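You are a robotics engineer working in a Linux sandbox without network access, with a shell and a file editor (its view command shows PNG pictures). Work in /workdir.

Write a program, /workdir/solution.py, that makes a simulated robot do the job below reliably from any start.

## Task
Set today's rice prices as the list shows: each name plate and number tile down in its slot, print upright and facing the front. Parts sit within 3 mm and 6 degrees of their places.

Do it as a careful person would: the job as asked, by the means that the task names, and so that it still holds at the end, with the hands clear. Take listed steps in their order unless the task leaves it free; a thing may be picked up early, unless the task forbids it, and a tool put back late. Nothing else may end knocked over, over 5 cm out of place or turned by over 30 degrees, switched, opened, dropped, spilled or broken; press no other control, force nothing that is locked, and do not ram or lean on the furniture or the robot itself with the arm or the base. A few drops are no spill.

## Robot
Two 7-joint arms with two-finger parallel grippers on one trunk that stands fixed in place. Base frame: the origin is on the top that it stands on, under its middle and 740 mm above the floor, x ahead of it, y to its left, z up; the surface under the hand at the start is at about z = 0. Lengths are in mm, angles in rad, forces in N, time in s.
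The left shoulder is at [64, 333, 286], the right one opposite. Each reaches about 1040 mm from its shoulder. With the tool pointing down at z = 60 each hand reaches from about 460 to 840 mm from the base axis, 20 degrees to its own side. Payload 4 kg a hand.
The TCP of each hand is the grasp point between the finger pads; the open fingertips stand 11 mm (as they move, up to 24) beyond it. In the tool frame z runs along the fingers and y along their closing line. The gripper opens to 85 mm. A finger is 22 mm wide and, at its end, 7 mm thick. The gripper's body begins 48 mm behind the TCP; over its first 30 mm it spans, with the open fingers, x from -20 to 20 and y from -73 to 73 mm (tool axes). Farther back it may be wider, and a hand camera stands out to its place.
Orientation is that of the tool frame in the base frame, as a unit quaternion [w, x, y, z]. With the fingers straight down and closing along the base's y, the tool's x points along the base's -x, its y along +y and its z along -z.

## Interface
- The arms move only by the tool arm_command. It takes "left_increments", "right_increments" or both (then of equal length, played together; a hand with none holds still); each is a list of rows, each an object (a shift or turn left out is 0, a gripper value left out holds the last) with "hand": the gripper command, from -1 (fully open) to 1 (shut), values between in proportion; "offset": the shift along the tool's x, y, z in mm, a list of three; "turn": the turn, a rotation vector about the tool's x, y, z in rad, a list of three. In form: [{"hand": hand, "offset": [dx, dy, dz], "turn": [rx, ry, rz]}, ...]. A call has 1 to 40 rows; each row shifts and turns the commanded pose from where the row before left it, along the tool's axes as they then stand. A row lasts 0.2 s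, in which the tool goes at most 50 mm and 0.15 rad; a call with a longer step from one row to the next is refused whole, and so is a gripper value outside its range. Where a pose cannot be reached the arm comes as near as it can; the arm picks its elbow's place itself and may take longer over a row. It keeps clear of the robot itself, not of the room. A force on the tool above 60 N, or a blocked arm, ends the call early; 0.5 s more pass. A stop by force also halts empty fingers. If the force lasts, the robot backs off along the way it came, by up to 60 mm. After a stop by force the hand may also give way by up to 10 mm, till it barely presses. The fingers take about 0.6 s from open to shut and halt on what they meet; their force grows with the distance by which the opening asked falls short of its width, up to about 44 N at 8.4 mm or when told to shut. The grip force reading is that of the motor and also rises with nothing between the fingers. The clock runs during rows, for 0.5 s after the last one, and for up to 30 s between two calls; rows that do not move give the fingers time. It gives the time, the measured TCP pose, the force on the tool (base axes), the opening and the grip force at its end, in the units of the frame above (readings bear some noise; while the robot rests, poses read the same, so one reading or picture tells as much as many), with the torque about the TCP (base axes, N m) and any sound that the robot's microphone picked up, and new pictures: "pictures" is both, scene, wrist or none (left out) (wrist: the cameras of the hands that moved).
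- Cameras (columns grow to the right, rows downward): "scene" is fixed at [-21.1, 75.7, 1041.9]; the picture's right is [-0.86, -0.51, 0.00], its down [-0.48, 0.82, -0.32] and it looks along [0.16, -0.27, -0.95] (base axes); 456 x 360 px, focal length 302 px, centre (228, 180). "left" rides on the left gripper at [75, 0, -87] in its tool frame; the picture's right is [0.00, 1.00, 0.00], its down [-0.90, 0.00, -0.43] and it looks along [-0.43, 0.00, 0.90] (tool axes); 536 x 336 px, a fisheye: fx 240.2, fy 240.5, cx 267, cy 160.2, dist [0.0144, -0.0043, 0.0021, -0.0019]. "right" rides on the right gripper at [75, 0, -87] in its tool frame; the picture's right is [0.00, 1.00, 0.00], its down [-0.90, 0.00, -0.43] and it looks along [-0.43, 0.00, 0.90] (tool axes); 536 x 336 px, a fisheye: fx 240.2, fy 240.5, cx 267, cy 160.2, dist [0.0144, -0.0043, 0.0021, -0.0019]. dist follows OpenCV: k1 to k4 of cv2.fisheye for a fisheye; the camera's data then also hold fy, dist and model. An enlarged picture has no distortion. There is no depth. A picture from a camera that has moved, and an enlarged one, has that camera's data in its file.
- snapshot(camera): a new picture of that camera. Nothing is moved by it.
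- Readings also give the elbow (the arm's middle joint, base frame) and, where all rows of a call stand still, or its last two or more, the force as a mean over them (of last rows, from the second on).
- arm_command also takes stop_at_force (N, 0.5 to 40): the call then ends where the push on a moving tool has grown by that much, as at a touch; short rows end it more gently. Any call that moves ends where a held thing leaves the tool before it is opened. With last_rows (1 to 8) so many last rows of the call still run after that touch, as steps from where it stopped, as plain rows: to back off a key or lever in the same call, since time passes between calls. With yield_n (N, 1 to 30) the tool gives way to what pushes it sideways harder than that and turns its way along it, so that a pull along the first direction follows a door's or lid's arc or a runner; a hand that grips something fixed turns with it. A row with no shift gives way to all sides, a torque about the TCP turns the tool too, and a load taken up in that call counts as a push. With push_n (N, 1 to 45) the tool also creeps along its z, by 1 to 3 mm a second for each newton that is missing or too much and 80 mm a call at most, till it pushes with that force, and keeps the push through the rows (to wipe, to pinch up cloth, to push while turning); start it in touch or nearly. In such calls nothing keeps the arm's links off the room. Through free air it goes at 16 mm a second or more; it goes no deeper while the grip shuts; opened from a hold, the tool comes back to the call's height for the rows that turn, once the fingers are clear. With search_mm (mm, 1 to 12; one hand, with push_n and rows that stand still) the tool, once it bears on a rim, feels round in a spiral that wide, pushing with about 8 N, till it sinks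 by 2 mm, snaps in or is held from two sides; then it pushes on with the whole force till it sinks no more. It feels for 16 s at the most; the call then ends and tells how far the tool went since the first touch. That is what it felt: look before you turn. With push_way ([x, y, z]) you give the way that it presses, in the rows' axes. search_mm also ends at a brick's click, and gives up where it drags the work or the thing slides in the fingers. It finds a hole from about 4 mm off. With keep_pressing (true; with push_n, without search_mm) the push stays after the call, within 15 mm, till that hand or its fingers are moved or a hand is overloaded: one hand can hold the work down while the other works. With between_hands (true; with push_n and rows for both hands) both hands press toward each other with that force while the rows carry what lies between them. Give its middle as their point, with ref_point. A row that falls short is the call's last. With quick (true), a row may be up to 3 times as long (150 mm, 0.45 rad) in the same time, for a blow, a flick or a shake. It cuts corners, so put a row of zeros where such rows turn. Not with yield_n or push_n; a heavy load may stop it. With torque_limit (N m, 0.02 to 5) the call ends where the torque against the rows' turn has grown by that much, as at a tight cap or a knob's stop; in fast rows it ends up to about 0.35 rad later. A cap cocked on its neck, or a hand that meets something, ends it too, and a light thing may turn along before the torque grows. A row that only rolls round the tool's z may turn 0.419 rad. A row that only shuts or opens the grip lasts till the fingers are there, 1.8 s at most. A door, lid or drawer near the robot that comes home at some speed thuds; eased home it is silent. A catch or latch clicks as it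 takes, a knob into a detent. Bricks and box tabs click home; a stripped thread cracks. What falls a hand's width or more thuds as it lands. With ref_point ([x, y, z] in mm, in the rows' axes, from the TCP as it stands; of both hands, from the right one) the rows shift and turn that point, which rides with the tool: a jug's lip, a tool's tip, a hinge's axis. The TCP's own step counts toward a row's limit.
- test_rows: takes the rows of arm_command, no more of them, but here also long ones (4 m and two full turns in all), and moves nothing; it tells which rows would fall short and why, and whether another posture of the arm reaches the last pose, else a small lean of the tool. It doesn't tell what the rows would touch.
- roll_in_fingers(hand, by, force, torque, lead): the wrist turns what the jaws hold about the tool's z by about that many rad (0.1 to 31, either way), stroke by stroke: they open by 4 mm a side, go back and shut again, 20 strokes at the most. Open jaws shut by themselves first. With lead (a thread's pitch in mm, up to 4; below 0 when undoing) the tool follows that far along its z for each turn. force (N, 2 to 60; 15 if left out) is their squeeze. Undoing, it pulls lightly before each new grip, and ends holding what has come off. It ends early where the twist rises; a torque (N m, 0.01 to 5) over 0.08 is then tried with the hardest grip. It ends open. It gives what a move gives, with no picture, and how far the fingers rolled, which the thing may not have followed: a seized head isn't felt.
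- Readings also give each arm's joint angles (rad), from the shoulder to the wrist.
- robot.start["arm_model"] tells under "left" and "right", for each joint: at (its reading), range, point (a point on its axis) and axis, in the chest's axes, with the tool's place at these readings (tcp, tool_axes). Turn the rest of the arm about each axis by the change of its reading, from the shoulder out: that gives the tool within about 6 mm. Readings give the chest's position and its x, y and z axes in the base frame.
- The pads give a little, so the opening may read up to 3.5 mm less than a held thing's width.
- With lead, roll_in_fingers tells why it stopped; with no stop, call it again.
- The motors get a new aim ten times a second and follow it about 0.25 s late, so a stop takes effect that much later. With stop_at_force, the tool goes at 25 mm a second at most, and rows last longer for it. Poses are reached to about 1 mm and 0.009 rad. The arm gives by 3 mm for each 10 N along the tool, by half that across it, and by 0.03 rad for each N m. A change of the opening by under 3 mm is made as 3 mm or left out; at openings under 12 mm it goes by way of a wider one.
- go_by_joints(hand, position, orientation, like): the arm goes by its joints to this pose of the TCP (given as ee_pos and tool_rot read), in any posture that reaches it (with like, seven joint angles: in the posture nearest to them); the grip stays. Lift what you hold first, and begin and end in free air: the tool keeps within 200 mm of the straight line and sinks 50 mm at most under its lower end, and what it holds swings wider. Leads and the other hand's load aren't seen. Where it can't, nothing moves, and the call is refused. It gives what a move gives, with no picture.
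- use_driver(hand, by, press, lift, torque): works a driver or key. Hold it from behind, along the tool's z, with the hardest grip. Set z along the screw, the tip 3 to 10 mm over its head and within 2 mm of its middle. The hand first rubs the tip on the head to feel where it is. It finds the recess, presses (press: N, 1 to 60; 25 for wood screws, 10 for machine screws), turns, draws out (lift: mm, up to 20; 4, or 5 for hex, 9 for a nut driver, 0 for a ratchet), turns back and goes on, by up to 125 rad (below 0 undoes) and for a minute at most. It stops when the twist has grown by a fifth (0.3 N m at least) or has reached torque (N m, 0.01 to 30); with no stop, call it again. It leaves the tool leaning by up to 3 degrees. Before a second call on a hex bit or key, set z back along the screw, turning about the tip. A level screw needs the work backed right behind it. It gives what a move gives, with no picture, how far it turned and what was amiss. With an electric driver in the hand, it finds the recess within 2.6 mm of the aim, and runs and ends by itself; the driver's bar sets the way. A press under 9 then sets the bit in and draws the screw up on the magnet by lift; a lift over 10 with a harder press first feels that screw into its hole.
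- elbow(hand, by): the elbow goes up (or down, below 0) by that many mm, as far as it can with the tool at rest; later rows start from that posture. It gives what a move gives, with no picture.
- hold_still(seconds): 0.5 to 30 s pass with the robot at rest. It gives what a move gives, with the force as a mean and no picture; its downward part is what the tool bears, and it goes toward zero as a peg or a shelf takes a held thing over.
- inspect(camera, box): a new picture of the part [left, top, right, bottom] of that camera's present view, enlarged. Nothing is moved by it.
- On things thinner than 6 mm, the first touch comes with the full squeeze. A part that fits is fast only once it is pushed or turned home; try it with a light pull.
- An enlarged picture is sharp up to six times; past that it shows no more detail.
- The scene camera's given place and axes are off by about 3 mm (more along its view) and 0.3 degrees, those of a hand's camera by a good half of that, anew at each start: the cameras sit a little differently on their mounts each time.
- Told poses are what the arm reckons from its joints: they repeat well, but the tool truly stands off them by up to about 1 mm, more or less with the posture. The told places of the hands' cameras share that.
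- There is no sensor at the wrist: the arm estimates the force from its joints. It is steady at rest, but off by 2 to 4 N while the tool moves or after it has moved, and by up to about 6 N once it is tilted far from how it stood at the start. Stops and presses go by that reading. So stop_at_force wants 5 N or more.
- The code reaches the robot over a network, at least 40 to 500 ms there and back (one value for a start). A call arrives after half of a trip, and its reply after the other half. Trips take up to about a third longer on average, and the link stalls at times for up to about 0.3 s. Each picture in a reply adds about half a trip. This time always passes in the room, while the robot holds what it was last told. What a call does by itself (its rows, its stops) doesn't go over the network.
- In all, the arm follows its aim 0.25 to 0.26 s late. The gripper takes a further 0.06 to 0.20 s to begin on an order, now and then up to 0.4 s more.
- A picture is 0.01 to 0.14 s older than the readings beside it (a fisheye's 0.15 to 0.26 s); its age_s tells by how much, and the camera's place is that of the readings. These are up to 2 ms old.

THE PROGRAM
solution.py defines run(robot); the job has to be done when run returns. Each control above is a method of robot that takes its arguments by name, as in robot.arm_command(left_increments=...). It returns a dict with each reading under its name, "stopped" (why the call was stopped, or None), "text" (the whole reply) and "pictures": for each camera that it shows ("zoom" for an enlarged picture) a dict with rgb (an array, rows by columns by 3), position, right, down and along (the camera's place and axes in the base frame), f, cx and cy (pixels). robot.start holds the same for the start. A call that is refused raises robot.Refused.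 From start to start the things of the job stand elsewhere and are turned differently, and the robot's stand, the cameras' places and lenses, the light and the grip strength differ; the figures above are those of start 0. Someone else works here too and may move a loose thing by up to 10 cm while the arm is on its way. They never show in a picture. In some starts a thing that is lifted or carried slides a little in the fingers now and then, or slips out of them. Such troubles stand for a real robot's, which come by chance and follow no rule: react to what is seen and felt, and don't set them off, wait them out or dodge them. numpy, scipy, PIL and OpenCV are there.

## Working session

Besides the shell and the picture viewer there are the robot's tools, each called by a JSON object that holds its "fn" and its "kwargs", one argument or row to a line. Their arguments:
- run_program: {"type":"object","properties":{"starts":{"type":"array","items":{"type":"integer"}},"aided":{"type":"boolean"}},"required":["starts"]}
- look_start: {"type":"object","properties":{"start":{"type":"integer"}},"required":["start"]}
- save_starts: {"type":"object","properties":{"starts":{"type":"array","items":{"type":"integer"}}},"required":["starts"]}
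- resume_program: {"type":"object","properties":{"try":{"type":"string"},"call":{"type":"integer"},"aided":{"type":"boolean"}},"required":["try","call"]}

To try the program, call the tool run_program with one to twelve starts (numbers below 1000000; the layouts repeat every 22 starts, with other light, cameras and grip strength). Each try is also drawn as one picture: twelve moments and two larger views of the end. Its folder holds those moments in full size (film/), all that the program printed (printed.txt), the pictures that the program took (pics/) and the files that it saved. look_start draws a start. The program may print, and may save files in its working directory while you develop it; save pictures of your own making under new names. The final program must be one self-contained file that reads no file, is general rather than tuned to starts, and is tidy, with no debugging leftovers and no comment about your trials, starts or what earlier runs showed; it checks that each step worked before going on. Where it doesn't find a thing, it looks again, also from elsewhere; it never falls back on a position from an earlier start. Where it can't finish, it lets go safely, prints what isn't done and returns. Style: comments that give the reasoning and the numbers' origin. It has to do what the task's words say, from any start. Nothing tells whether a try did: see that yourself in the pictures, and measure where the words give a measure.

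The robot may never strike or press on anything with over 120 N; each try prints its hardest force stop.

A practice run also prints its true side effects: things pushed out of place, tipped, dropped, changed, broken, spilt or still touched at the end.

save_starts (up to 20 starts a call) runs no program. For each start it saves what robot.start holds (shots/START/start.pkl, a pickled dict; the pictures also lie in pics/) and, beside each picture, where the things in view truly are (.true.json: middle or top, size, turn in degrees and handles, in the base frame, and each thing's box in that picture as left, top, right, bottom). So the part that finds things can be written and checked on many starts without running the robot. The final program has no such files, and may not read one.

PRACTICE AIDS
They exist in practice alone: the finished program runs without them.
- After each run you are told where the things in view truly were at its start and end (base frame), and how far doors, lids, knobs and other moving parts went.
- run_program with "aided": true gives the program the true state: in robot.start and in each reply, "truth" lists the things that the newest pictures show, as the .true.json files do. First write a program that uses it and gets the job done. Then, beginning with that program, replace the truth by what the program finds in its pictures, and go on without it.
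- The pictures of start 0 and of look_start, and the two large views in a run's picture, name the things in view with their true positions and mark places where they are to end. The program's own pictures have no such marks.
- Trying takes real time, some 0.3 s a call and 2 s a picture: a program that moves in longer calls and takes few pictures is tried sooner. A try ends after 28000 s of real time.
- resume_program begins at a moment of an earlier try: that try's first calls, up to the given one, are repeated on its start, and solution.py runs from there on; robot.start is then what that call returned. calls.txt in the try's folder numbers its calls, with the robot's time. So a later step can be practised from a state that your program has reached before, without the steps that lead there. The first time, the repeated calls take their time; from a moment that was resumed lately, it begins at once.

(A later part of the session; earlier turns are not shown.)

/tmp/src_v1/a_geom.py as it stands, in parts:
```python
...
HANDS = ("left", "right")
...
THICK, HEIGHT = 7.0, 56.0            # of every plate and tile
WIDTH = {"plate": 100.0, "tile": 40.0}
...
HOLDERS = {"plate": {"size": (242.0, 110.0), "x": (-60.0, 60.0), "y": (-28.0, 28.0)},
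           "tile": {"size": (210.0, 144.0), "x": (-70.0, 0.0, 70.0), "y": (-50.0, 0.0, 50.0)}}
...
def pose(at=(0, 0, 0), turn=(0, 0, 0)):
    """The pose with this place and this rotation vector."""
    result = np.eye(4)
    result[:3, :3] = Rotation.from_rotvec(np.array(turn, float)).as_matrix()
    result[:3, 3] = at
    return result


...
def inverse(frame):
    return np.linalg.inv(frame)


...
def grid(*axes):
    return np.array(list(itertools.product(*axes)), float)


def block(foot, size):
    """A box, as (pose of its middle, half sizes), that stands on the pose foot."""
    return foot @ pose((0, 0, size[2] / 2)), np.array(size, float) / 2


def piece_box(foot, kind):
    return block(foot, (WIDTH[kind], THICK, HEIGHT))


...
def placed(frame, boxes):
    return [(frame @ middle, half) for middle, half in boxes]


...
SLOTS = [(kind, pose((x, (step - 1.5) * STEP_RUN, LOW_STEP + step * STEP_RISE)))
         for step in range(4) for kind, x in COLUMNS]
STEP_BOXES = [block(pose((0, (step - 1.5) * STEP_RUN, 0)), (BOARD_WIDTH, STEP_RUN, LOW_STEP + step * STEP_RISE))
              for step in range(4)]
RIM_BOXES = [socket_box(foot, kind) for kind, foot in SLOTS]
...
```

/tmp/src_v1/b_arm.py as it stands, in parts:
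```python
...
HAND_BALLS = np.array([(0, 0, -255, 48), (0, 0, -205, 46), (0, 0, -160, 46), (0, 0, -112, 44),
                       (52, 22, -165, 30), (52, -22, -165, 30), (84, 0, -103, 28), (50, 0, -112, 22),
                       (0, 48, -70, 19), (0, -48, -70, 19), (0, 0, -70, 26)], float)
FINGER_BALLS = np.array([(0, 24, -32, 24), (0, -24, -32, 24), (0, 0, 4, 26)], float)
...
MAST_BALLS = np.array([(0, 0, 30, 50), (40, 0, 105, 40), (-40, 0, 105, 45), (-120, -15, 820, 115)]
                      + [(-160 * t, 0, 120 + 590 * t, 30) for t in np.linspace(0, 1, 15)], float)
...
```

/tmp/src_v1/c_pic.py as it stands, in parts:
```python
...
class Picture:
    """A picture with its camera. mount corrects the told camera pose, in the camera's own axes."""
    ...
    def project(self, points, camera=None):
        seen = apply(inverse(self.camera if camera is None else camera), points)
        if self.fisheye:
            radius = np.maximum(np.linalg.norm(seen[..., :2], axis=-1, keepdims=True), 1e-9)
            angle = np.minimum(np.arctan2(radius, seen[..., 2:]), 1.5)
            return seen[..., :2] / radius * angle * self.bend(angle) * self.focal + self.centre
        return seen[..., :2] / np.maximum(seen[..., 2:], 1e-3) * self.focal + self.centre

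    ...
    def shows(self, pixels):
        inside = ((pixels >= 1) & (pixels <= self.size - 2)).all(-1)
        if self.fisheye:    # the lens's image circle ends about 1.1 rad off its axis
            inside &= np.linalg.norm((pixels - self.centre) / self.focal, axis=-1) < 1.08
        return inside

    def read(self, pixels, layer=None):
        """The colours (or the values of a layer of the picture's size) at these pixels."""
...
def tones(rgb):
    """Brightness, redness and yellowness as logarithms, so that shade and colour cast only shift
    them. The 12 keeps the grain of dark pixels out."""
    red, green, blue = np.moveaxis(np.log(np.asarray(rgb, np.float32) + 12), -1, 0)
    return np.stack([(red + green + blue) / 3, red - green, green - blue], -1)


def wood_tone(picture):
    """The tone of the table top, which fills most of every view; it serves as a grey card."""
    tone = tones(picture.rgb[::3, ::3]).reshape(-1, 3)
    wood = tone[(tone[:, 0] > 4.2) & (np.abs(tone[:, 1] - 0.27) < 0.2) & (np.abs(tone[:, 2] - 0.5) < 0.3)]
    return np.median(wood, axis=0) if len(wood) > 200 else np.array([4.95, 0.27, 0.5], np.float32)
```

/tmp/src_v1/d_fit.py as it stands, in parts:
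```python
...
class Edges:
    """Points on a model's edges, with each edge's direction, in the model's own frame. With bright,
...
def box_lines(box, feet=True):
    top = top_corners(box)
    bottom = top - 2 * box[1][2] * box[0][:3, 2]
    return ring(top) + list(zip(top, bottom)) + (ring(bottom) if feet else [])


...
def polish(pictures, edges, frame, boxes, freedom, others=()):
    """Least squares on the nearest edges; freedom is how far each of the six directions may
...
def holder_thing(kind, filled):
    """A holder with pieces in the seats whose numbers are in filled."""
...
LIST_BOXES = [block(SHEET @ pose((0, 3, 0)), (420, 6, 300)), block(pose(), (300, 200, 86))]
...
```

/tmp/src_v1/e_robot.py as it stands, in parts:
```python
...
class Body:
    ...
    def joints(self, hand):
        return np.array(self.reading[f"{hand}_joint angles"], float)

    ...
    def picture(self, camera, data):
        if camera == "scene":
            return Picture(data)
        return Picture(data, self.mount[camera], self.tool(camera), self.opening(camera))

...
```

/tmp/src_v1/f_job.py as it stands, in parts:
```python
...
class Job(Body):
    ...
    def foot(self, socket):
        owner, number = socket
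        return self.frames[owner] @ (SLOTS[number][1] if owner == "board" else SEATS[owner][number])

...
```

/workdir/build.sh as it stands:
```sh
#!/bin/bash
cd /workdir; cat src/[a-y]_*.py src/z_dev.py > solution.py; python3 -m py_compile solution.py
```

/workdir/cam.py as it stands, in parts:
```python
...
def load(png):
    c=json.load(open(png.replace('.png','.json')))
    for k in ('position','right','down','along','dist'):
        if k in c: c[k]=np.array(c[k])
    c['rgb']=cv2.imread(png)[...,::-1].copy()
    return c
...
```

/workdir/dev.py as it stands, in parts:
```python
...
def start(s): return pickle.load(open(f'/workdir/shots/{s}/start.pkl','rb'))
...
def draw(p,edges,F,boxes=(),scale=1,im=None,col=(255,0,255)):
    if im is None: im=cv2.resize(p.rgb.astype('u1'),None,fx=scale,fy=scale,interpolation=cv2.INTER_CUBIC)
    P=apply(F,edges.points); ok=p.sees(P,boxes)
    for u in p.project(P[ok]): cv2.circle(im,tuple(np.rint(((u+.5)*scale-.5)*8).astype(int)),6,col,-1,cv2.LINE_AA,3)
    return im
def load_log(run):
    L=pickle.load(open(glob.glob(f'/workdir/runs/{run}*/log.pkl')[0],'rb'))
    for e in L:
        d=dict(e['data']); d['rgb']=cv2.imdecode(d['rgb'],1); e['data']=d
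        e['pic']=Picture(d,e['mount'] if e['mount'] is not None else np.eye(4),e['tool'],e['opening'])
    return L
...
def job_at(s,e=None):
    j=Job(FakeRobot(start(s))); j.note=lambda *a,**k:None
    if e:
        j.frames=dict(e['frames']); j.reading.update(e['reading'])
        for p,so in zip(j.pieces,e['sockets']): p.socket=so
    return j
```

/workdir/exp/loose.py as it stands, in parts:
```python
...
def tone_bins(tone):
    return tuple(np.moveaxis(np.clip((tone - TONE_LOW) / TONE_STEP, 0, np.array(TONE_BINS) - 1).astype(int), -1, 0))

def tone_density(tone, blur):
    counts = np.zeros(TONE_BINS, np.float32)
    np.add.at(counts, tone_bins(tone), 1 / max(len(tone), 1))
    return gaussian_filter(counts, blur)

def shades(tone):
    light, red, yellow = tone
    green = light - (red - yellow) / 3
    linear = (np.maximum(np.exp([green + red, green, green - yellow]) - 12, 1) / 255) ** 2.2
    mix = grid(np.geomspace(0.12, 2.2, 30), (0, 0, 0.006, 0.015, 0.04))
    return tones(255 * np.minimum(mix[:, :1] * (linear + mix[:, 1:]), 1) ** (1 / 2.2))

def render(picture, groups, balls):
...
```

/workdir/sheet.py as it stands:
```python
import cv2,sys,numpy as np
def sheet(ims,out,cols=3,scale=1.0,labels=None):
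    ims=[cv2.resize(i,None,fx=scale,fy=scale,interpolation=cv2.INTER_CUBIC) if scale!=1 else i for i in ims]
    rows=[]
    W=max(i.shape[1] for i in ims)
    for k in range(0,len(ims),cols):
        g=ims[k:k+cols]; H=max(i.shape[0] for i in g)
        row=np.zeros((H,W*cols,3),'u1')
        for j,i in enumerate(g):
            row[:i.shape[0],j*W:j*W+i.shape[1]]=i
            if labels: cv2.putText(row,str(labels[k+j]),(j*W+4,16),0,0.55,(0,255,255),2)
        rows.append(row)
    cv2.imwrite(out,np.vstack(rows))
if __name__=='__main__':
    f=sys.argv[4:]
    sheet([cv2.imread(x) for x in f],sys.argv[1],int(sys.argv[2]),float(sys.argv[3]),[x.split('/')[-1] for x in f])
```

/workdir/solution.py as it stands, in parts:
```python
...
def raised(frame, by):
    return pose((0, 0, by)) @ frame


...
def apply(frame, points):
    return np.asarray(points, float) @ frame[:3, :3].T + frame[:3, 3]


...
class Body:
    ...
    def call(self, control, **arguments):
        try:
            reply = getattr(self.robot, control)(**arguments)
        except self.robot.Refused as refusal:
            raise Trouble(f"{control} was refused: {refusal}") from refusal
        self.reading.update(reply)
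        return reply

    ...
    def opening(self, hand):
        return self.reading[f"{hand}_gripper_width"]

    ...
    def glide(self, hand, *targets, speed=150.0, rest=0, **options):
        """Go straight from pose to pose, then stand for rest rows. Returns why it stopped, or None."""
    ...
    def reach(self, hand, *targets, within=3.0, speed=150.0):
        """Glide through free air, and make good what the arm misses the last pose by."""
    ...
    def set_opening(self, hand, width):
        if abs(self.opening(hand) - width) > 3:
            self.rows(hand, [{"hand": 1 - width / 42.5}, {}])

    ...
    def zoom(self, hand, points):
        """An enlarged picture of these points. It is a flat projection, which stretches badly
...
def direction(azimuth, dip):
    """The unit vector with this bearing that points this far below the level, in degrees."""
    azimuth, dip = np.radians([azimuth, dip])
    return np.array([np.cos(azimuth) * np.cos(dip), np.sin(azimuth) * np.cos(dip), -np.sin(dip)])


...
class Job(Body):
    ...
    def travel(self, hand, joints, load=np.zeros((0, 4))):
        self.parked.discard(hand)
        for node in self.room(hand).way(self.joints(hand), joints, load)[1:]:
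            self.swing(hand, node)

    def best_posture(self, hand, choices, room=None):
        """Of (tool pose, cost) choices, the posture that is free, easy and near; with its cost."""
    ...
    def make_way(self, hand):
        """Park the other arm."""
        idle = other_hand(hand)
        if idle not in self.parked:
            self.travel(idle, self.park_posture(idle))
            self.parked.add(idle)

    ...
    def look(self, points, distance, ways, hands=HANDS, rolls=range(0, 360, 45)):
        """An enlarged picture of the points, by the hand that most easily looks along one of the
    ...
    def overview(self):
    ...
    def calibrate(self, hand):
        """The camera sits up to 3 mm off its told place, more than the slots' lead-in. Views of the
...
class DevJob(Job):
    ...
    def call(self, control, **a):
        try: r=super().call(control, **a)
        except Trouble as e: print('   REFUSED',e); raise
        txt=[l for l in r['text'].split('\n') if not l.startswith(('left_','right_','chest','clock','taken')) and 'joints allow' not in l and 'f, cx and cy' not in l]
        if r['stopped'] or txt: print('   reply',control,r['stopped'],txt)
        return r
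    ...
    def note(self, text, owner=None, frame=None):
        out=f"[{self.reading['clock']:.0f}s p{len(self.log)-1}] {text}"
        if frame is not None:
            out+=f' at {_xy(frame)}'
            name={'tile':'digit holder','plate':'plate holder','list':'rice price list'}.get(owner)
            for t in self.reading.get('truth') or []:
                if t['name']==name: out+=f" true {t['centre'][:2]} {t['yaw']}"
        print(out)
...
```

View /workdir/view/a.png

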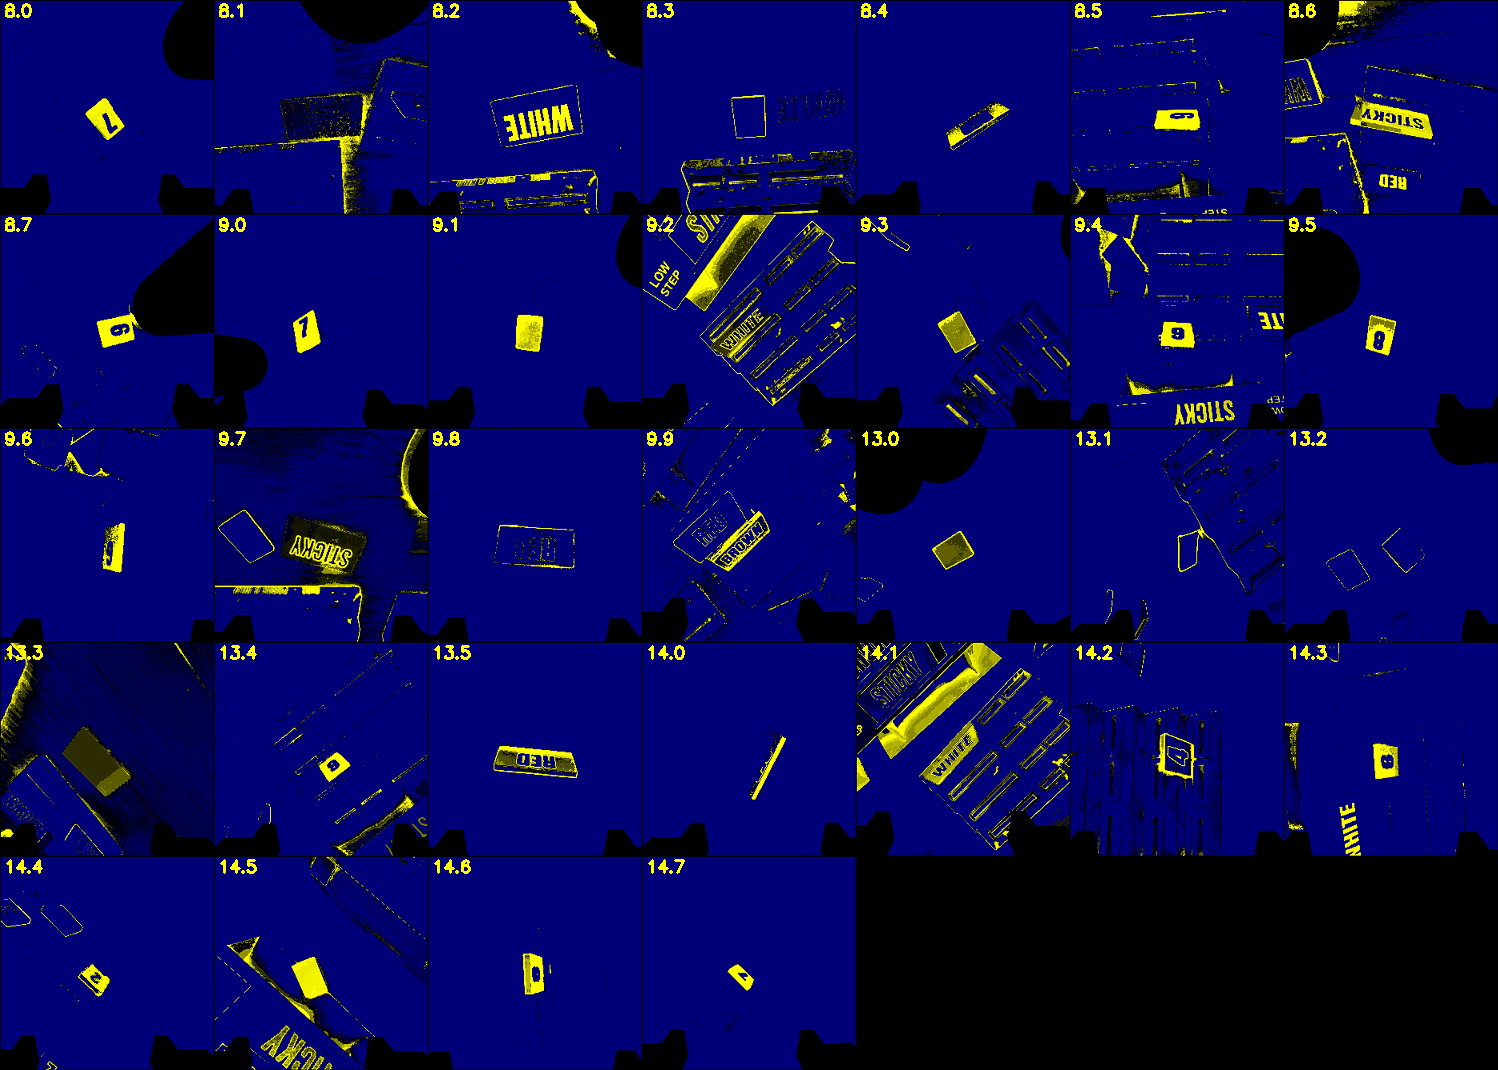

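```bash
cd /workdir && cat >> exp/loose.py <<'EOF'

def small_tones(picture, wood):
    return tones(cv2.resize(cv2.GaussianBlur(picture.rgb,(0,0),0.7), None, fx=0.5, fy=0.5, interpolation=cv2.INTER_AREA)) - wood + (4.9,0.25,0.45)

def evidence(picture, wood, groups, usuals, balls, own):
    depth, label = render(picture, groups, balls)
    bins = tone_bins(small_tones(picture, wood))
    usual = np.array(usuals)[(np.maximum(label,0),) + bins]
    odds = np.log((own[bins] + 3e-6) / (usual + 1e-5))
    return depth, np.clip(odds / 1.5, -1, 1) * (label >= 0)
EOF
cat > t15.py <<'EOF'
from dev import *
exec(open('exp/loose.py').read())
def own_density(ts):
    return tone_density(np.concatenate([shades(t+(4.9,0.25,0.45)) for t in ts]),(1,2.0,2.4))
def cases(starts=(8,9,13,14)):
  for s in starts:
    L=load_log(f'009_start{s}'); T=pickle.load(open(f'runs/009_start{s}/tones.pkl','rb'))
    wood={c:wood_tone(L[i]['pic']) for i,c in enumerate(('scene','left','right'))}
    S=[[],[],[],[],[]]
    for e in L[1:12]:
        e2=dict(e); e2['frames']=L[12]['frames']
        j,g,b=scenery(s,e2); _,label=render(e['pic'],g,b); t=small_tones(e['pic'],wood[e['camera']])
        for n in range(5): S[n].append(t[label==n])
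    usual=[tone_density(np.concatenate(x),(1.5,.8,.8)) for x in S]
    owns=[]
    for k in range(13):
        t=T['tones'][k]-wood[L[10 if k<4 else 11]['camera']]
        cells=[c-wood[L[9]['camera']] for c,(kind,_) in zip(T['cells'],SLOTS) if (kind=='plate')==(k<4)]
        c=min(cells,key=lambda c:np.linalg.norm((c-t)*(.4,1,1)))
        owns.append(own_density([t,c] if k!=9 else [t]))
    for d in sorted({e['extra']['drop'] for e in L if 'drop' in e['extra']}):
        E=[e for e in L if e['extra'].get('drop')==d]
        near=[e for e in E if e['extra']['view']=='near']
        if not near: continue
        k=E[0]['extra']['piece']
        for e in E:
            j,g,b=scenery(s,e)
            e['boxes']=sum(g,[])
            e['ev']=evidence(e['pic'],wood[e['camera']],g,usual+[owns[i] for i,p in enumerate(j.pieces) if p.socket],b,owns[k])
        yield s,d,k,[e for e in E if e['extra']['view']=='far'],near
def scenery(s,e):
    j=job_at(s,e)
    groups=[placed(j.frames['board'],STEP_BOXES+RIM_BOXES),placed(j.frames['list'],LIST_BOXES[:1])]
    groups+=[placed(j.frames[k],holder_thing(k,[]).boxes) for k in HOLDERS]
    groups+=[[piece_box(j.foot(p.socket),p.kind)] for p in j.pieces if p.socket]
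    balls=[MAST_BALLS[:3]]
    for h in HANDS:
        balls.append(j.arms[h].column)
        if h!=e['camera']:
            m,r=j.arms[h].balls(j.joints(h)[None],np.r_[HAND_BALLS,FINGER_BALLS]); balls.append(np.c_[m[0],r])
    return j,groups,np.concatenate(balls)
def vis(odds): return np.dstack([np.maximum(-odds,0)*120,np.maximum(odds,0)*255,np.maximum(odds,0)*255]).astype('u1')
if __name__=='__main__':
  ims=[];lab=[]
  for s,d,k,far,near in cases():
    ims.append(vis(near[0]['ev'][1])); lab.append(f'{s}.{d}')
  sheet(ims,'view/a.png',7,0.8,lab)
EOF
time python3 t15.py
```

```text
real	0m52.189s
user	0m51.952s
sys	0m0.436s
```

View /workdir/view/a.png

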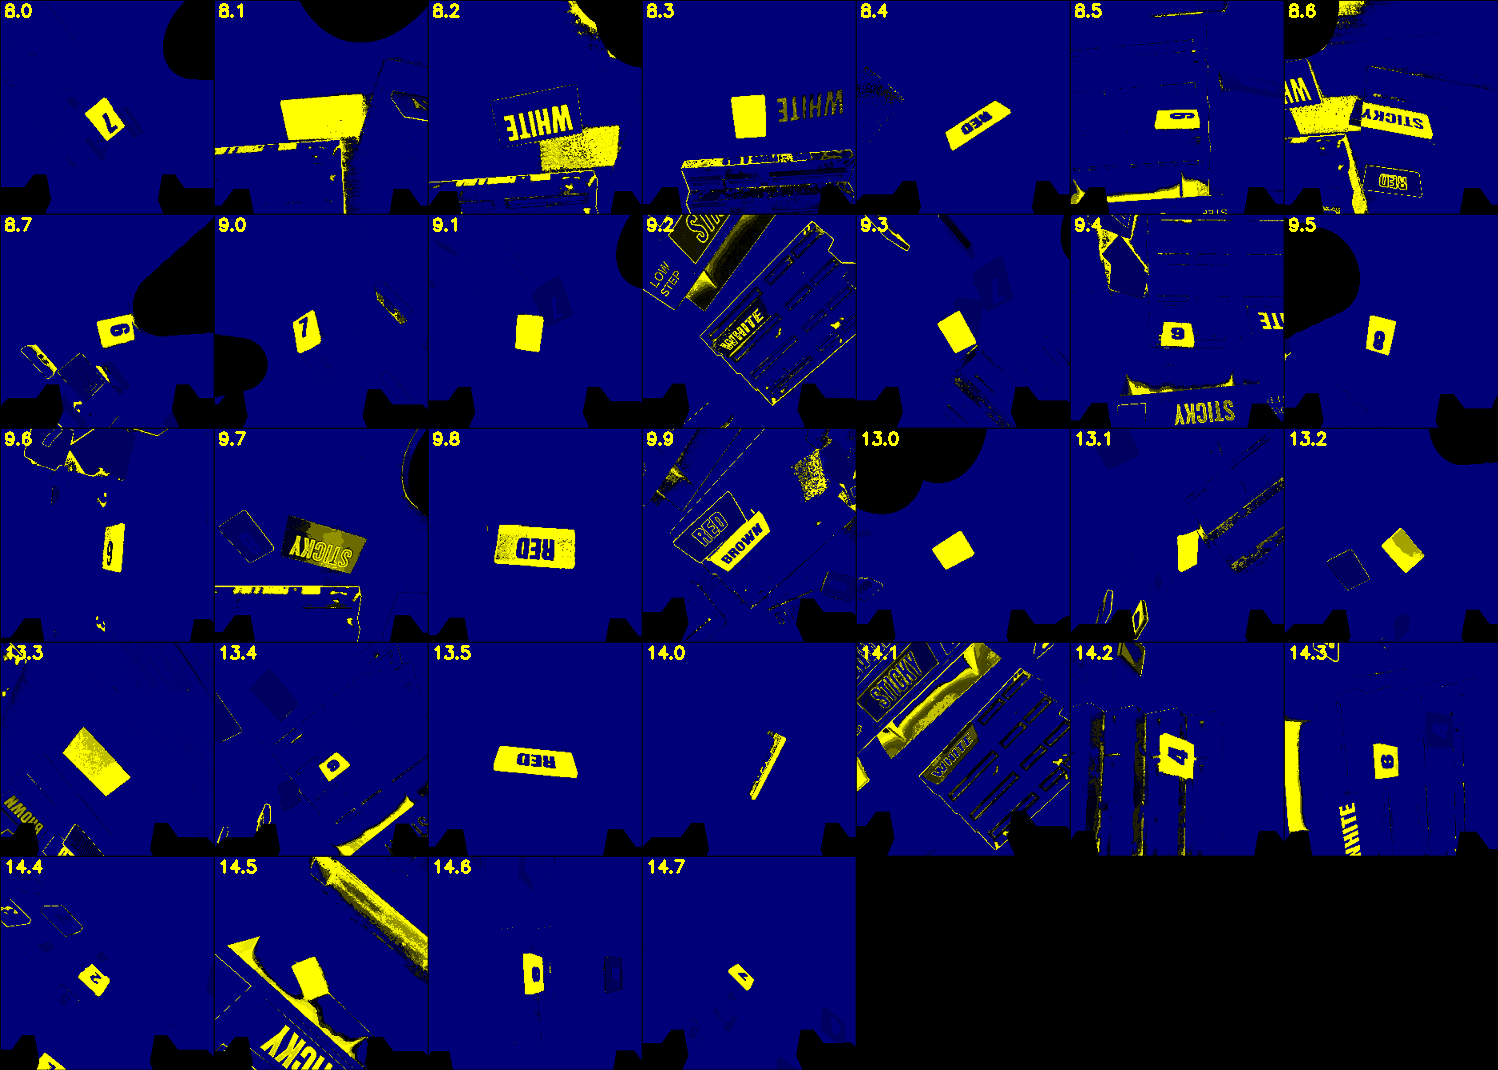

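```bash
cd /workdir && python3 - <<'EOF'
from dev import *
L=load_log('009_start14'); ims=[]
for e in L:
    if e['extra'].get('drop')==5 and e['extra']['view']=='near' or e is L[9]:
        F=L[12]['frames']['list']
        ims.append(draw(e['pic'],Edges(box_lines(block(pose(),(300,200,4)))+box_lines(LIST_BOXES[0]),5),F)[...,::-1])
sheet(ims,'view/a.png',4,0.75)
EOF
```

```text
(no output)
```

View /workdir/view/a.png

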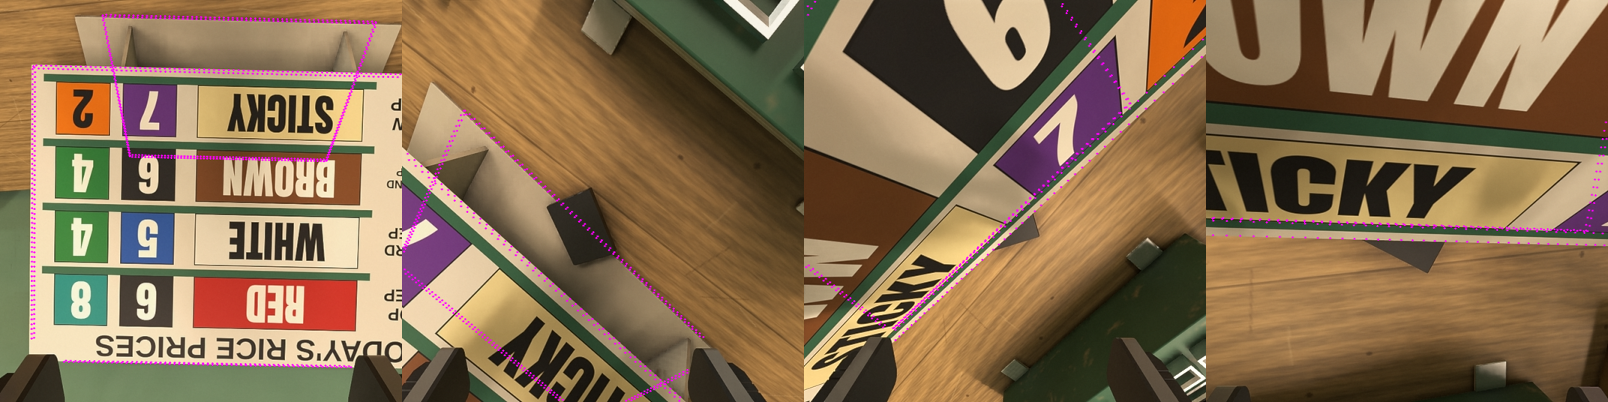

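```bash
cd /workdir && cat >> exp/loose.py <<'EOF'

def shades(tone):
    light, red, yellow = tone
    green = light - (red - yellow) / 3
    linear = (np.maximum(np.exp([green + red, green, green - yellow]) - 12, 1) / 255) ** 2.2
    mix = grid(np.r_[np.geomspace(0.15, 2.0, 24), np.geomspace(0.5, 1.6, 12)], (0, 0, 0.006, 0.015, 0.04))
    return tones(255 * np.minimum(mix[:, :1] * (linear + mix[:, 1:]), 1) ** (1 / 2.2))

def skin(kind, spacing=6.0):
    """Points on a piece's surface, from its middle, with normals scaled by the area that each stands for."""
    size = np.array([WIDTH[kind], THICK, HEIGHT])
    counts = np.ceil(size / spacing).astype(int)
    ticks = [((np.arange(n) + 0.5) / n - 0.5) * s for n, s in zip(counts, size)]
    points, normals = [], []
    for axis, sign in itertools.product(range(3), (-1, 1)):
        face = grid(*[[sign * size[i] / 2] if i == axis else ticks[i] for i in range(3)])
        points.append(face)
        normals.append(np.tile(np.eye(3)[axis] * sign * size.prod() / size[axis] / len(face), (len(face), 1)))
    return np.concatenate(points), np.concatenate(normals)

def cover(clues, kind, middles, turns, spacing):
    points, normals = skin(kind, spacing)
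    inked = (np.abs(points[:, 0]) < WIDTH[kind] / 2 - 9) & (np.abs(points[:, 2]) < HEIGHT / 2 - 5)
    total = np.zeros(len(middles))
    places = (points @ turns.transpose(0, 2, 1) + middles[:, None]).astype(np.float32)
    facing = (normals @ turns.transpose(0, 2, 1)).astype(np.float32)
    for picture, depth, odds in clues:
        toward = picture.camera[:3, 3].astype(np.float32) - places
        distance = np.linalg.norm(toward, axis=-1)
        area = np.maximum((toward * facing).sum(-1), 0) / distance
        pixels = picture.project(places) / 2 - 0.25
        values = picture.read(pixels, odds)
        values = np.where(inked, np.maximum(values, 0), values)
        total += (area * values * (distance < picture.read(pixels, depth) + 4)).sum(1)
    return total

def spots(clues, low, high, cell, count):
    places = grid(*[np.arange(a, b, cell) for a, b in zip(low, high)])
    total, seen = np.zeros(len(places)), np.zeros(len(places))
    for picture, depth, odds in clues:
        pixels = picture.project(places)
        distance = np.linalg.norm(places - picture.camera[:3, 3], axis=1)
        blur = 4 * picture.focal[0] / 2 / np.median(distance)
        free = picture.shows(pixels) & (distance < picture.read(pixels / 2 - 0.25, depth) + 2)
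        total += picture.read(pixels / 2 - 0.25, cv2.GaussianBlur(np.maximum(odds,-0.3), (0, 0), blur)) * free
        seen += free
    score = total / np.maximum(seen, 2) ** 0.5
    found = []
    while len(found) < count and score.max() > 0.1:
        found.append((places[score.argmax()], score.max()))
        score[np.linalg.norm(places - found[-1][0], axis=1) < 35] = 0
    return found

def lying(clues, kind, near):
    chance = np.random.default_rng(0)
    results = []
    middles = near + chance.normal(size=(3000, 3)) * (WIDTH[kind] + HEIGHT) / 12
    middles[:, 2] = np.abs(middles[:, 2])
    turns = Rotation.random(3000, chance)
    scores = cover(clues, kind, middles, turns.as_matrix(), 12)
    keep = np.argsort(-scores)[:16]
    middles, turns = middles[keep], turns[keep]
    for step in np.geomspace(8, 0.7, 16):
        n = len(middles); m = 60
        shifts = chance.normal(size=(n, m, 3)) * step * chance.random((n,m,1)); twists = chance.normal(size=(n, m, 3)) * step / 20 * chance.random((n,m,1))
        shifts[:, 0] = twists[:, 0] = 0
        tries = (middles[:, None] + shifts).reshape(-1, 3)
        tried = Rotation.from_rotvec(twists.reshape(-1, 3)) * turns[np.repeat(np.arange(n), m)]
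        scores = cover(clues, kind, tries, tried.as_matrix(), 9 if step > 2 else 5).reshape(n, m)
        best = np.arange(n) * m + scores.argmax(1)
        best = best[np.argsort(-scores.max(1))[:max(4, n - 1)]]
        middles, turns = tries[best], tried[best]
    return [pose(m, t) for m, t in zip(middles, turns.as_rotvec())]
EOF
sed -i "s/groups=\[placed(j.frames\['board'\],STEP_BOXES+RIM_BOXES),placed(j.frames\['list'\],LIST_BOXES\[:1\])\]/groups=[placed(j.frames['board'],STEP_BOXES),placed(j.frames['board'],[(m,h+1) for m,h in RIM_BOXES]),placed(j.frames['list'],[(LIST_BOXES[0][0],LIST_BOXES[0][1]+4),block(pose(),(355,206,4))])]/; s/S=\[\[\],\[\],\[\],\[\],\[\]\]/S=[[] for _ in range(6)]/; s/for n in range(5): S/for n in range(6): S/; s/return j,groups,np.concatenate(balls)/return j,groups,np.concatenate(balls)+(0,0,0,8)/" t15.py
cat > t16.py <<'EOF'
from t15 import *
C=[]
for s,d,k,far,near in cases():
    C.append(dict(s=s,d=d,k=k,true=near[0]['extra']['true'],far=[(e['pic'],)+e['ev'] for e in far],near=[(e['pic'],)+e['ev'] for e in near],boxes=near[0]['boxes']))
for c in C:
    for w in ('far','near'): c[w]=[(p.data,p.camera,p.tool,p.opening,a,b) for p,a,b in c[w]]
pickle.dump(C,open('cases.pkl','wb'))
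EOF
cat > t17.py <<'EOF'
from dev import *
exec(open('exp/loose.py').read())
def load():
  C=pickle.load(open('cases.pkl','rb'))
  for c in C:
    for w in ('far','near'):
        o=[]
        for d,cam_,tool,op,a,b in c[w]:
            p=Picture(d,tool=tool,opening=op); p.camera=cam_; o.append((p,a,b))
        c[w]=o
  return C
if __name__=='__main__':
  ims=[];lab=[]
  for c in load():
    kind='plate' if c['k']<4 else 'tile'; tc=np.array(c['true']['centre']); t=time.time()
    far=spots(c['far'],(0,-800,4),(650,800,150),7,6)
    rank=[i for i,(p,sc) in enumerate(far) if np.linalg.norm(p-tc)<60]
    near=spots(c['near'],np.maximum(tc-(80,90,60),(-99,-999,3)),tc+(90,70,60),4,3)
    res=[]
    box=(np.eye(4),np.array([WIDTH[kind],THICK,HEIGHT])/2); E=Edges(box_lines(box),3); P=[x[0] for x in c['near']]
    for p,sc in near:
        for F in lying(c['near'],kind,p):
            F2=F
            for it in range(2): F2,sup,_=polish(P,E,F2,[box],(3,3,3,.1,.1,.1),c['boxes'])
            cv=cover(c['near'],kind,F2[None,:3,3],F2[None,:3,:3],4)[0]/WIDTH[kind]/HEIGHT/len(P)
            res.append((sup*max(cv,0)**.5,sup,cv,F2,F))
    if not res: print(c['s'],c['d'],'nothing'); continue
    res.sort(key=lambda r:-r[0]); _,sup,cv,F,F0=res[0]
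    other=[round(float(r[0]),2) for r in res if np.linalg.norm(r[3][:3,3]-F[:3,3])>15][:1]
    print(c['s'],c['d'],c['true']['name'][:12],'rank',rank[:1],'n',len(P),f'sup {sup:.2f} cov {cv:.2f} sure {res[0][0]:.2f}',other,'err',F[:3,3]-tc,'pre',np.round(np.linalg.norm(F0[:3,3]-tc),1),'tilt',round(np.degrees(np.arccos(abs(F[2,2])))),c['true']['tilt'],f'{time.time()-t:.1f}s')
    ims.append(draw(P[0],E,F,placed(F,[box]))[120:416,120:416,::-1]); lab.append(f"{c['s']}.{c['d']}")
  sheet(ims,'view/a.png',7,0.75,lab)
EOF
time python3 t16.py; time python3 t17.py
```

```text
8 0 number seven rank [0] n 3 sup 0.72 cov 0.67 sure 0.59 [] err [ 0.01 -0.1  -0.02] pre 2.9 tilt 89 90 2.0s
8 1 brown rice p rank [0] n 3 sup 0.55 cov 0.89 sure 0.52 [] err [ 0.32 -0.38  0.4 ] pre 3.3 tilt 87 90 3.6s
8 2 white rice p rank [] n 3 sup 0.48 cov 0.72 sure 0.41 [] err [42.43 53.69 -5.19] pre 71.7 tilt 87 81 3.6s
8 3 number four  rank [0] n 3 sup 0.75 cov 0.92 sure 0.72 [] err [ 0.51 -0.49 -0.08] pre 1.9 tilt 90 90 2.1s
8 4 red rice pla rank [0] n 3 sup 0.69 cov 0.21 sure 0.32 [] err [ 0.5  -0.13 -0.36] pre 1.0 tilt 1 0 3.1s
8 5 number six t rank [0] n 3 sup 0.53 cov 0.35 sure 0.31 [0.14] err [0.45 0.1  0.56] pre 1.1 tilt 89 90 2.2s
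8 6 sticky rice  rank [4] n 3 sup 0.55 cov 0.75 sure 0.47 [] err [ 20.93 -99.88 -46.26] pre 111.4 tilt 88 0 3.5s
8 7 number six t rank [0] n 2 sup 0.69 cov 0.71 sure 0.58 [] err [-0.17 -0.92 -0.63] pre 2.4 tilt 89 90 1.6s
9 0 number seven rank [0] n 2 sup 0.69 cov 0.75 sure 0.60 [] err [-0.18 -0.04 -0.09] pre 1.8 tilt 72 109 1.6s
9 1 number five  rank [0] n 3 sup 0.65 cov 0.89 sure 0.61 [] err [ 1.1   0.38 -0.35] pre 2.0 tilt 88 90 2.1s
9 2 white rice p rank [4] n 3 sup 0.75 cov 0.25 sure 0.38 [0.26] err [-2.24  0.52 -6.41] pre 10.1 tilt 21 20 3.5s
9 3 number four  rank [0] n 3 sup 0.61 cov 0.83 sure 0.55 [] err [-0.03  0.19 -1.68] pre 1.7 tilt 89 90 2.2s
9 4 number six t rank [2] n 3 sup 0.58 cov 0.32 sure 0.33 [0.05] err [0.1  0.63 0.92] pre 1.5 tilt 1 0 2.1s
9 5 number eight rank [0] n 3 sup 0.80 cov 0.66 sure 0.65 [] err [ 0.48 -0.74 -0.79] pre 2.5 tilt 89 90 2.3s
9 6 number six t rank [2] n 3 sup 0.52 cov 0.22 sure 0.24 [] err [ 0.87 -0.61 -0.3 ] pre 2.3 tilt 90 90 2.2s
9 7 sticky rice  rank [3] n 3 sup 0.78 cov 0.28 sure 0.41 [0.21] err [-0.23  0.3  -1.37] pre 8.2 tilt 89 90 3.4s
9 8 red rice pla rank [0] n 3 sup 0.72 cov 0.38 sure 0.45 [0.33] err [-0.52  0.16 -0.19] pre 0.9 tilt 27 28 3.3s
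9 9 brown rice p rank [0] n 3 sup 0.76 cov 0.24 sure 0.37 [0.2] err [ 0.27  0.16 -0.6 ] pre 2.8 tilt 18 20 3.4s
13 0 number seven rank [0] n 3 sup 0.75 cov 0.91 sure 0.72 [] err [-0.25 -0.45 -0.44] pre 1.8 tilt 89 90 2.0s
13 1 number four  rank [0] n 3 sup 0.55 cov 0.66 sure 0.45 [] err [-0.26 -0.4  -0.58] pre 0.2 tilt 89 90 2.1s
13 2 number two t rank [0] n 3 sup 0.84 cov 0.83 sure 0.76 [] err [ 0.31 -0.36 -0.1 ] pre 2.8 tilt 67 113 2.2s
13 3 sticky rice  rank [] n 3 sup 0.76 cov 0.43 sure 0.50 [] err [ 0.54 -0.11 -1.81] pre 2.2 tilt 89 90 3.5s
13 4 number six t rank [0] n 3 sup 0.60 cov 0.12 sure 0.20 [0.04] err [-0.17  0.28  0.36] pre 2.9 tilt 1 0 2.2s
13 5 red rice pla rank [0] n 3 sup 0.84 cov 0.28 sure 0.44 [0.09] err [ 0.1   0.09 -0.26] pre 1.3 tilt 1 0 3.4s
14 0 red rice pla rank [0] n 3 sup 0.75 cov 0.22 sure 0.35 [] err [ 0.06  0.41 -0.54] pre 1.0 tilt 1 0 3.3s
14 1 white rice p rank [2] n 3 sup 0.52 cov 0.19 sure 0.23 [0.22] err [  9.63   0.59 -25.57] pre 30.2 tilt 43 0 3.6s
14 2 number four  rank [0] n 3 sup 0.69 cov 0.32 sure 0.39 [] err [-0.55 -0.37 -0.67] pre 2.7 tilt 20 20 2.1s
14 3 number six t rank [0] n 3 sup 0.61 cov 0.30 sure 0.33 [0.13] err [-0.42  0.2   0.78] pre 1.3 tilt 0 0 2.1s
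14 4 number two t rank [0] n 3 sup 0.70 cov 0.39 sure 0.44 [] err [-0.64  0.08  0.68] pre 1.6 tilt 0 0 2.0s
14 5 number six t rank [5] n 3 sup 0.71 cov 0.35 sure 0.42 [0.28] err [ 0.25 -0.14 -0.95] pre 3.4 tilt 90 90 2.2s
14 6 number eight rank [0] n 3 sup 0.73 cov 0.26 sure 0.37 [0.2] err [-0.05  0.18 -0.57] pre 3.2 tilt 0 0 2.0s
14 7 number seven rank [0] n 3 sup 0.70 cov 0.15 sure 0.27 [0.12] err [ 0.31  0.18 -0.44] pre 9.3 tilt 0 0 2.0s
real	0m53.019s
user	0m52.472s
sys	0m0.735s

real	1m23.411s
user	1m28.700s
sys	0m2.328s
```

```bash
cd /workdir && cat > exp/shape.py <<'EOF'

class Shape(DevJob):
    def work(self):
        self.overview()
        for hand in HANDS: self.calibrate(hand)
        self.make_way('left')
        tool=pose((380,130,260),(0,0,np.pi/2))@pose(turn=(0,np.pi,0))
        c,j=self.best_posture('left',[(tool,0)]); self.travel('left',j)
        T=self.tool('left')
        for w in (85,66,56,40,22,7):
            self.set_opening('left',w)
            self.glide('left',raised(T,-215))
            self.glide('left',raised(T,-255),speed=6,stop_at_force=5,rest=0)
            r=self.call('hold_still',seconds=1)
            self.note(f"TOUCH {w} {self.opening('left')} z {self.tool('left')[2,3]} f {r['left_ft_force']}")
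            self.glide('left',raised(T,-215))
        self.reach('left',T)
        self.parked.add('left')
        room=self.room('right')
        pts=apply(T,grid((-90,90),(-90,90),(-160,30)))
        for ways in ([(direction(90,d),d/10) for d in (0,10,20,30)],[(direction(a,d),d/10+a/10) for a in (10,20,30,40,50) for d in (0,10,20,30)]):
          try:
            self.look(pts,300,ways,['right'])
            for w in (22,56,85):
                self.set_opening('left',w); self.call('hold_still',seconds=.5); self.zoom('right',pts)
            self.set_opening('left',7)
          except Trouble as e: self.note(f'TROUBLE {e}')

def run(robot):
    OLD=sys.stdout; BUF=sys.stdout=io.StringIO()
    job=Shape(robot)
    try: job.work()
    except Exception: traceback.print_exc(file=sys.stdout)
    pickle.dump(job.log,open('log.pkl','wb'))
    out=BUF.getvalue(); open('out.txt','w').write(out); sys.stdout=OLD
    print('\n'.join(l[:200] for l in out.split('\n') if any(k in l for k in ('TROUBLE','Trouble','Error','leant','TOUCH'))))
EOF
./build.sh; cat exp/shape.py >> solution.py
```

```text
(no output)
```

{"fn": "run_program", "kwargs": {
  "starts": [0]
}}

```text
start 0: the program ran to its end; ended at 155 s after 66 calls; force stops 0; side effects: none; picture: runs/010_start0/film.png
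truly, at the start (base frame, mm): red rice plate middle [191.0, 189.0, 48.0], turned -80.0 degrees; white rice plate middle [135.0, 179.0, 48.0], turned -80.0 degrees; brown rice plate middle [212.0, 71.0, 48.0], turned -80.0 degrees; sticky rice plate middle [157.0, 61.0, 48.0], turned -80.0 degrees; number five tile middle [284.0, -346.0, 48.0], turned -101.0 degrees; number two tile middle [234.0, -337.0, 48.0], turned -101.0 degrees; number four tile middle [185.0, -327.0, 48.0], turned -101.0 degrees; number four tile middle [271.0, -415.0, 48.0], turned -101.0 degrees; number eight tile middle [221.0, -406.0, 48.0], turned -101.0 degrees; number seven tile middle [172.0, -396.0, 48.0], turned -101.0 degrees; number six tile middle [257.0, -484.0, 48.0], turned -101.0 degrees; number six tile middle [159.0, -465.0, 48.0], turned -101.0 degrees; rice price list middle [589.0, -213.0, 173.0], turned -84.0 degrees; number three tile middle [208.0, -474.0, 48.0], turned -101.0 degrees; digit holder middle [221.0, -406.0, 15.0], turned -101.0 degrees; salt carton middle [577.0, -697.0, 45.0], turned -86.0 degrees
truly, at the end (base frame, mm): red rice plate middle [191.0, 189.0, 48.0], turned -80.0 degrees; white rice plate middle [135.0, 179.0, 48.0], turned -80.0 degrees; brown rice plate middle [212.0, 71.0, 48.0], turned -80.0 degrees; sticky rice plate middle [157.0, 61.0, 48.0], turned -80.0 degrees; number five tile middle [284.0, -346.0, 48.0], turned -101.0 degrees; number two tile middle [234.0, -337.0, 48.0], turned -101.0 degrees; number four tile middle [185.0, -327.0, 48.0], turned -101.0 degrees; number four tile middle [271.0, -415.0, 48.0], turned -101.0 degrees; number eight tile middle [221.0, -406.0, 48.0], turned -101.0 degrees; number seven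 tile middle [172.0, -396.0, 48.0], turned -101.0 degrees; number six tile middle [257.0, -484.0, 48.0], turned -101.0 degrees; number six tile middle [159.0, -465.0, 48.0], turned -101.0 degrees; right clip middle [584.0, 114.0, 53.0], turned to -0.0 degrees (shut 0.0, open 100.0); box lid middle [593.0, 212.0, 67.0], turned -95.0 degrees; plate holder middle [174.0, 125.0, 15.0], turned -80.0 degrees; clip box middle [593.0, 212.0, 32.0], turned -95.0 degrees
truly, parts that move: right clip turns from 0 (shut) to 100 (open) degrees: -0 at the start, -0 to -0 on the way, -0 at the end
[104s p8] TOUCH 85 85.1 z 11.0 f [0.5, -1.0, 1.2]
[115s p8] TOUCH 66 66.5 z 17.5 f [0.5, 0.8, -0.2]
[124s p8] TOUCH 56 56.2 z 19.8 f [0.6, 0.6, 0.5]
[134s p8] TOUCH 40 40.3 z 22.5 f [1.0, -0.8, 0.6]
[143s p8] TOUCH 22 22.4 z 24.2 f [1.2, 0.7, 1.2]
[152s p8] TOUCH 7 6.8 z 24.5 f [-0.1, -0.9, -0.1]
ValueError: Non-positive determinant (left-handed or null coordinate frame) in rotation matrix 0: [[-0.    0.   -0.  ]
```

```bash
cd /workdir && tail -3 runs/010_start0/calls.txt && cat > exp/shape2.py <<'EOF'

def run(robot):
    import types
    st=pickle.load(open('/workdir/shots/0/start.pkl','rb')); now=dict(robot.start)
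    L=pickle.load(open('/workdir/runs/010_start0/log.pkl','rb'))
    robot.start=st
    job=DevJob(robot); job.reading.update(now); job.frames=L[-1]['frames']; job.parked.add('left')
    T=job.tool('left'); pts=apply(T,grid((-90,90),(-90,90),(-160,30)))
    for ways in ([(direction(90,d),d/10) for d in (1,10,20,30)],[(direction(a,d),d/10+a/10) for a in (10,20,30,40,50) for d in (1,10,20,30)]):
          try:
            job.look(pts,300,ways,['right'])
            for w in (22,56,85):
                job.set_opening('left',w); job.call('hold_still',seconds=.5); job.zoom('right',pts)
            job.set_opening('left',7)
          except Trouble as e: job.note(f'TROUBLE {e}')
    pickle.dump(job.log,open('log.pkl','wb'))
EOF
./build.sh; cat exp/shape2.py >> solution.py
```

```text
64 152.0 s hold_still
65 152.8 s arm_command
66 155.2 s arm_command
```

{"fn": "resume_program", "kwargs": {
  "try": "010_start0",
  "call": 66
}}

```text
start 0: the program ran to its end; ended at 215 s after 35 calls; force stops 0; side effects: none; picture: runs/011_start0/film.png
truly, at the start (base frame, mm): red rice plate middle [191.0, 189.0, 48.0], turned -80.0 degrees; white rice plate middle [135.0, 179.0, 48.0], turned -80.0 degrees; brown rice plate middle [212.0, 71.0, 48.0], turned -80.0 degrees; sticky rice plate middle [157.0, 61.0, 48.0], turned -80.0 degrees; number five tile middle [284.0, -346.0, 48.0], turned -101.0 degrees; number two tile middle [234.0, -337.0, 48.0], turned -101.0 degrees; number four tile middle [185.0, -327.0, 48.0], turned -101.0 degrees; number four tile middle [271.0, -415.0, 48.0], turned -101.0 degrees; number eight tile middle [221.0, -406.0, 48.0], turned -101.0 degrees; number seven tile middle [172.0, -396.0, 48.0], turned -101.0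 degrees; number six tile middle [257.0, -484.0, 48.0], turned -101.0 degrees; number six tile middle [159.0, -465.0, 48.0], turned -101.0 degrees; rice price list middle [589.0, -213.0, 173.0], turned -84.0 degrees; number three tile middle [208.0, -474.0, 48.0], turned -101.0 degrees; digit holder middle [221.0, -406.0, 15.0], turned -101.0 degrees; salt carton middle [577.0, -697.0, 45.0], turned -86.0 degrees
truly, at the end (base frame, mm): red rice plate middle [191.0, 189.0, 48.0], turned -80.0 degrees; white rice plate middle [135.0, 179.0, 48.0], turned -80.0 degrees; brown rice plate middle [212.0, 71.0, 48.0], turned -80.0 degrees; sticky rice plate middle [157.0, 61.0, 48.0], turned -80.0 degrees; number five tile middle [284.0, -346.0, 48.0], turned -101.0 degrees; number two tile middle [234.0, -337.0, 48.0], turned -101.0 degrees; number four tile middle [185.0, -327.0, 48.0], turned -101.0 degrees; number four tile middle [271.0, -415.0, 48.0], turned -101.0 degrees; number eight tile middle [221.0, -406.0, 48.0], turned -101.0 degrees; number seven tile middle [172.0, -396.0, 48.0], turned -101.0 degrees; number six tile middle [257.0, -484.0, 48.0], turned -101.0 degrees; number six tile middle [159.0, -465.0, 48.0], turned -101.0 degrees; right clip middle [584.0, 114.0, 53.0], turned to -0.0 degrees (shut 0.0, open 100.0); box lid middle [593.0, 212.0, 67.0], turned -95.0 degrees; plate holder middle [174.0, 125.0, 15.0], turned -80.0 degrees; clip box middle [593.0, 212.0, 32.0], turned -95.0 degrees
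truly, parts that move: right clip turns from 0 (shut) to 100 (open) degrees: -0 at the start, -0 to -0 on the way, -0 at the end
```

```bash
cd /workdir && cat > t18.py <<'EOF'
from dev import *
L=load_log('011_start0'); ims=[]
for e in L:
    j=job_at(0,e); T=j.tool('left'); p=e['pic']; eye=apply(inverse(T),p.camera[:3,3]); print(eye,j.opening('left'))
    S=2.0
    a=np.arange(-100,100,1/S); z=np.arange(-180,40,1/S)
    G=grid(z,a)
    front=abs(eye[0])>abs(eye[1])
    P=np.c_[np.full(len(G),np.sign(eye[0])*14),G[:,1],G[:,0]] if front else np.c_[G[:,1],np.zeros(len(G)),G[:,0]]
    im=p.read(p.project(apply(T,P))).reshape(len(z),len(a),3); im=(255*(im/255)**.55).astype('u1')[...,::-1].copy()
    for v in range(-80,100,20): cv2.line(im,(int((v+100)*S),0),(int((v+100)*S),999),(255,0,255) if v else (0,255,0),1)
    for v in range(-160,40,20): cv2.line(im,(0,int((v+180)*S)),(999,int((v+180)*S)),(255,0,255) if v else (0,255,0),1)
    ims.append(im)
sheet(ims,'view/a.png',4,1)
EOF
python3 t18.py
```

```text
[300.4   -0.62 -71.4 ] 6.8
[300.4   -0.62 -71.3 ] 21.7
[300.4   -0.62 -71.3 ] 56.6
[300.6   -0.42 -71.2 ] 85.1
[  48.59  278.31 -167.21] 6.8
[  48.59  278.31 -167.31] 22.0
[  48.59  278.31 -167.31] 55.9
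[  48.59  278.31 -167.31] 84.7
```

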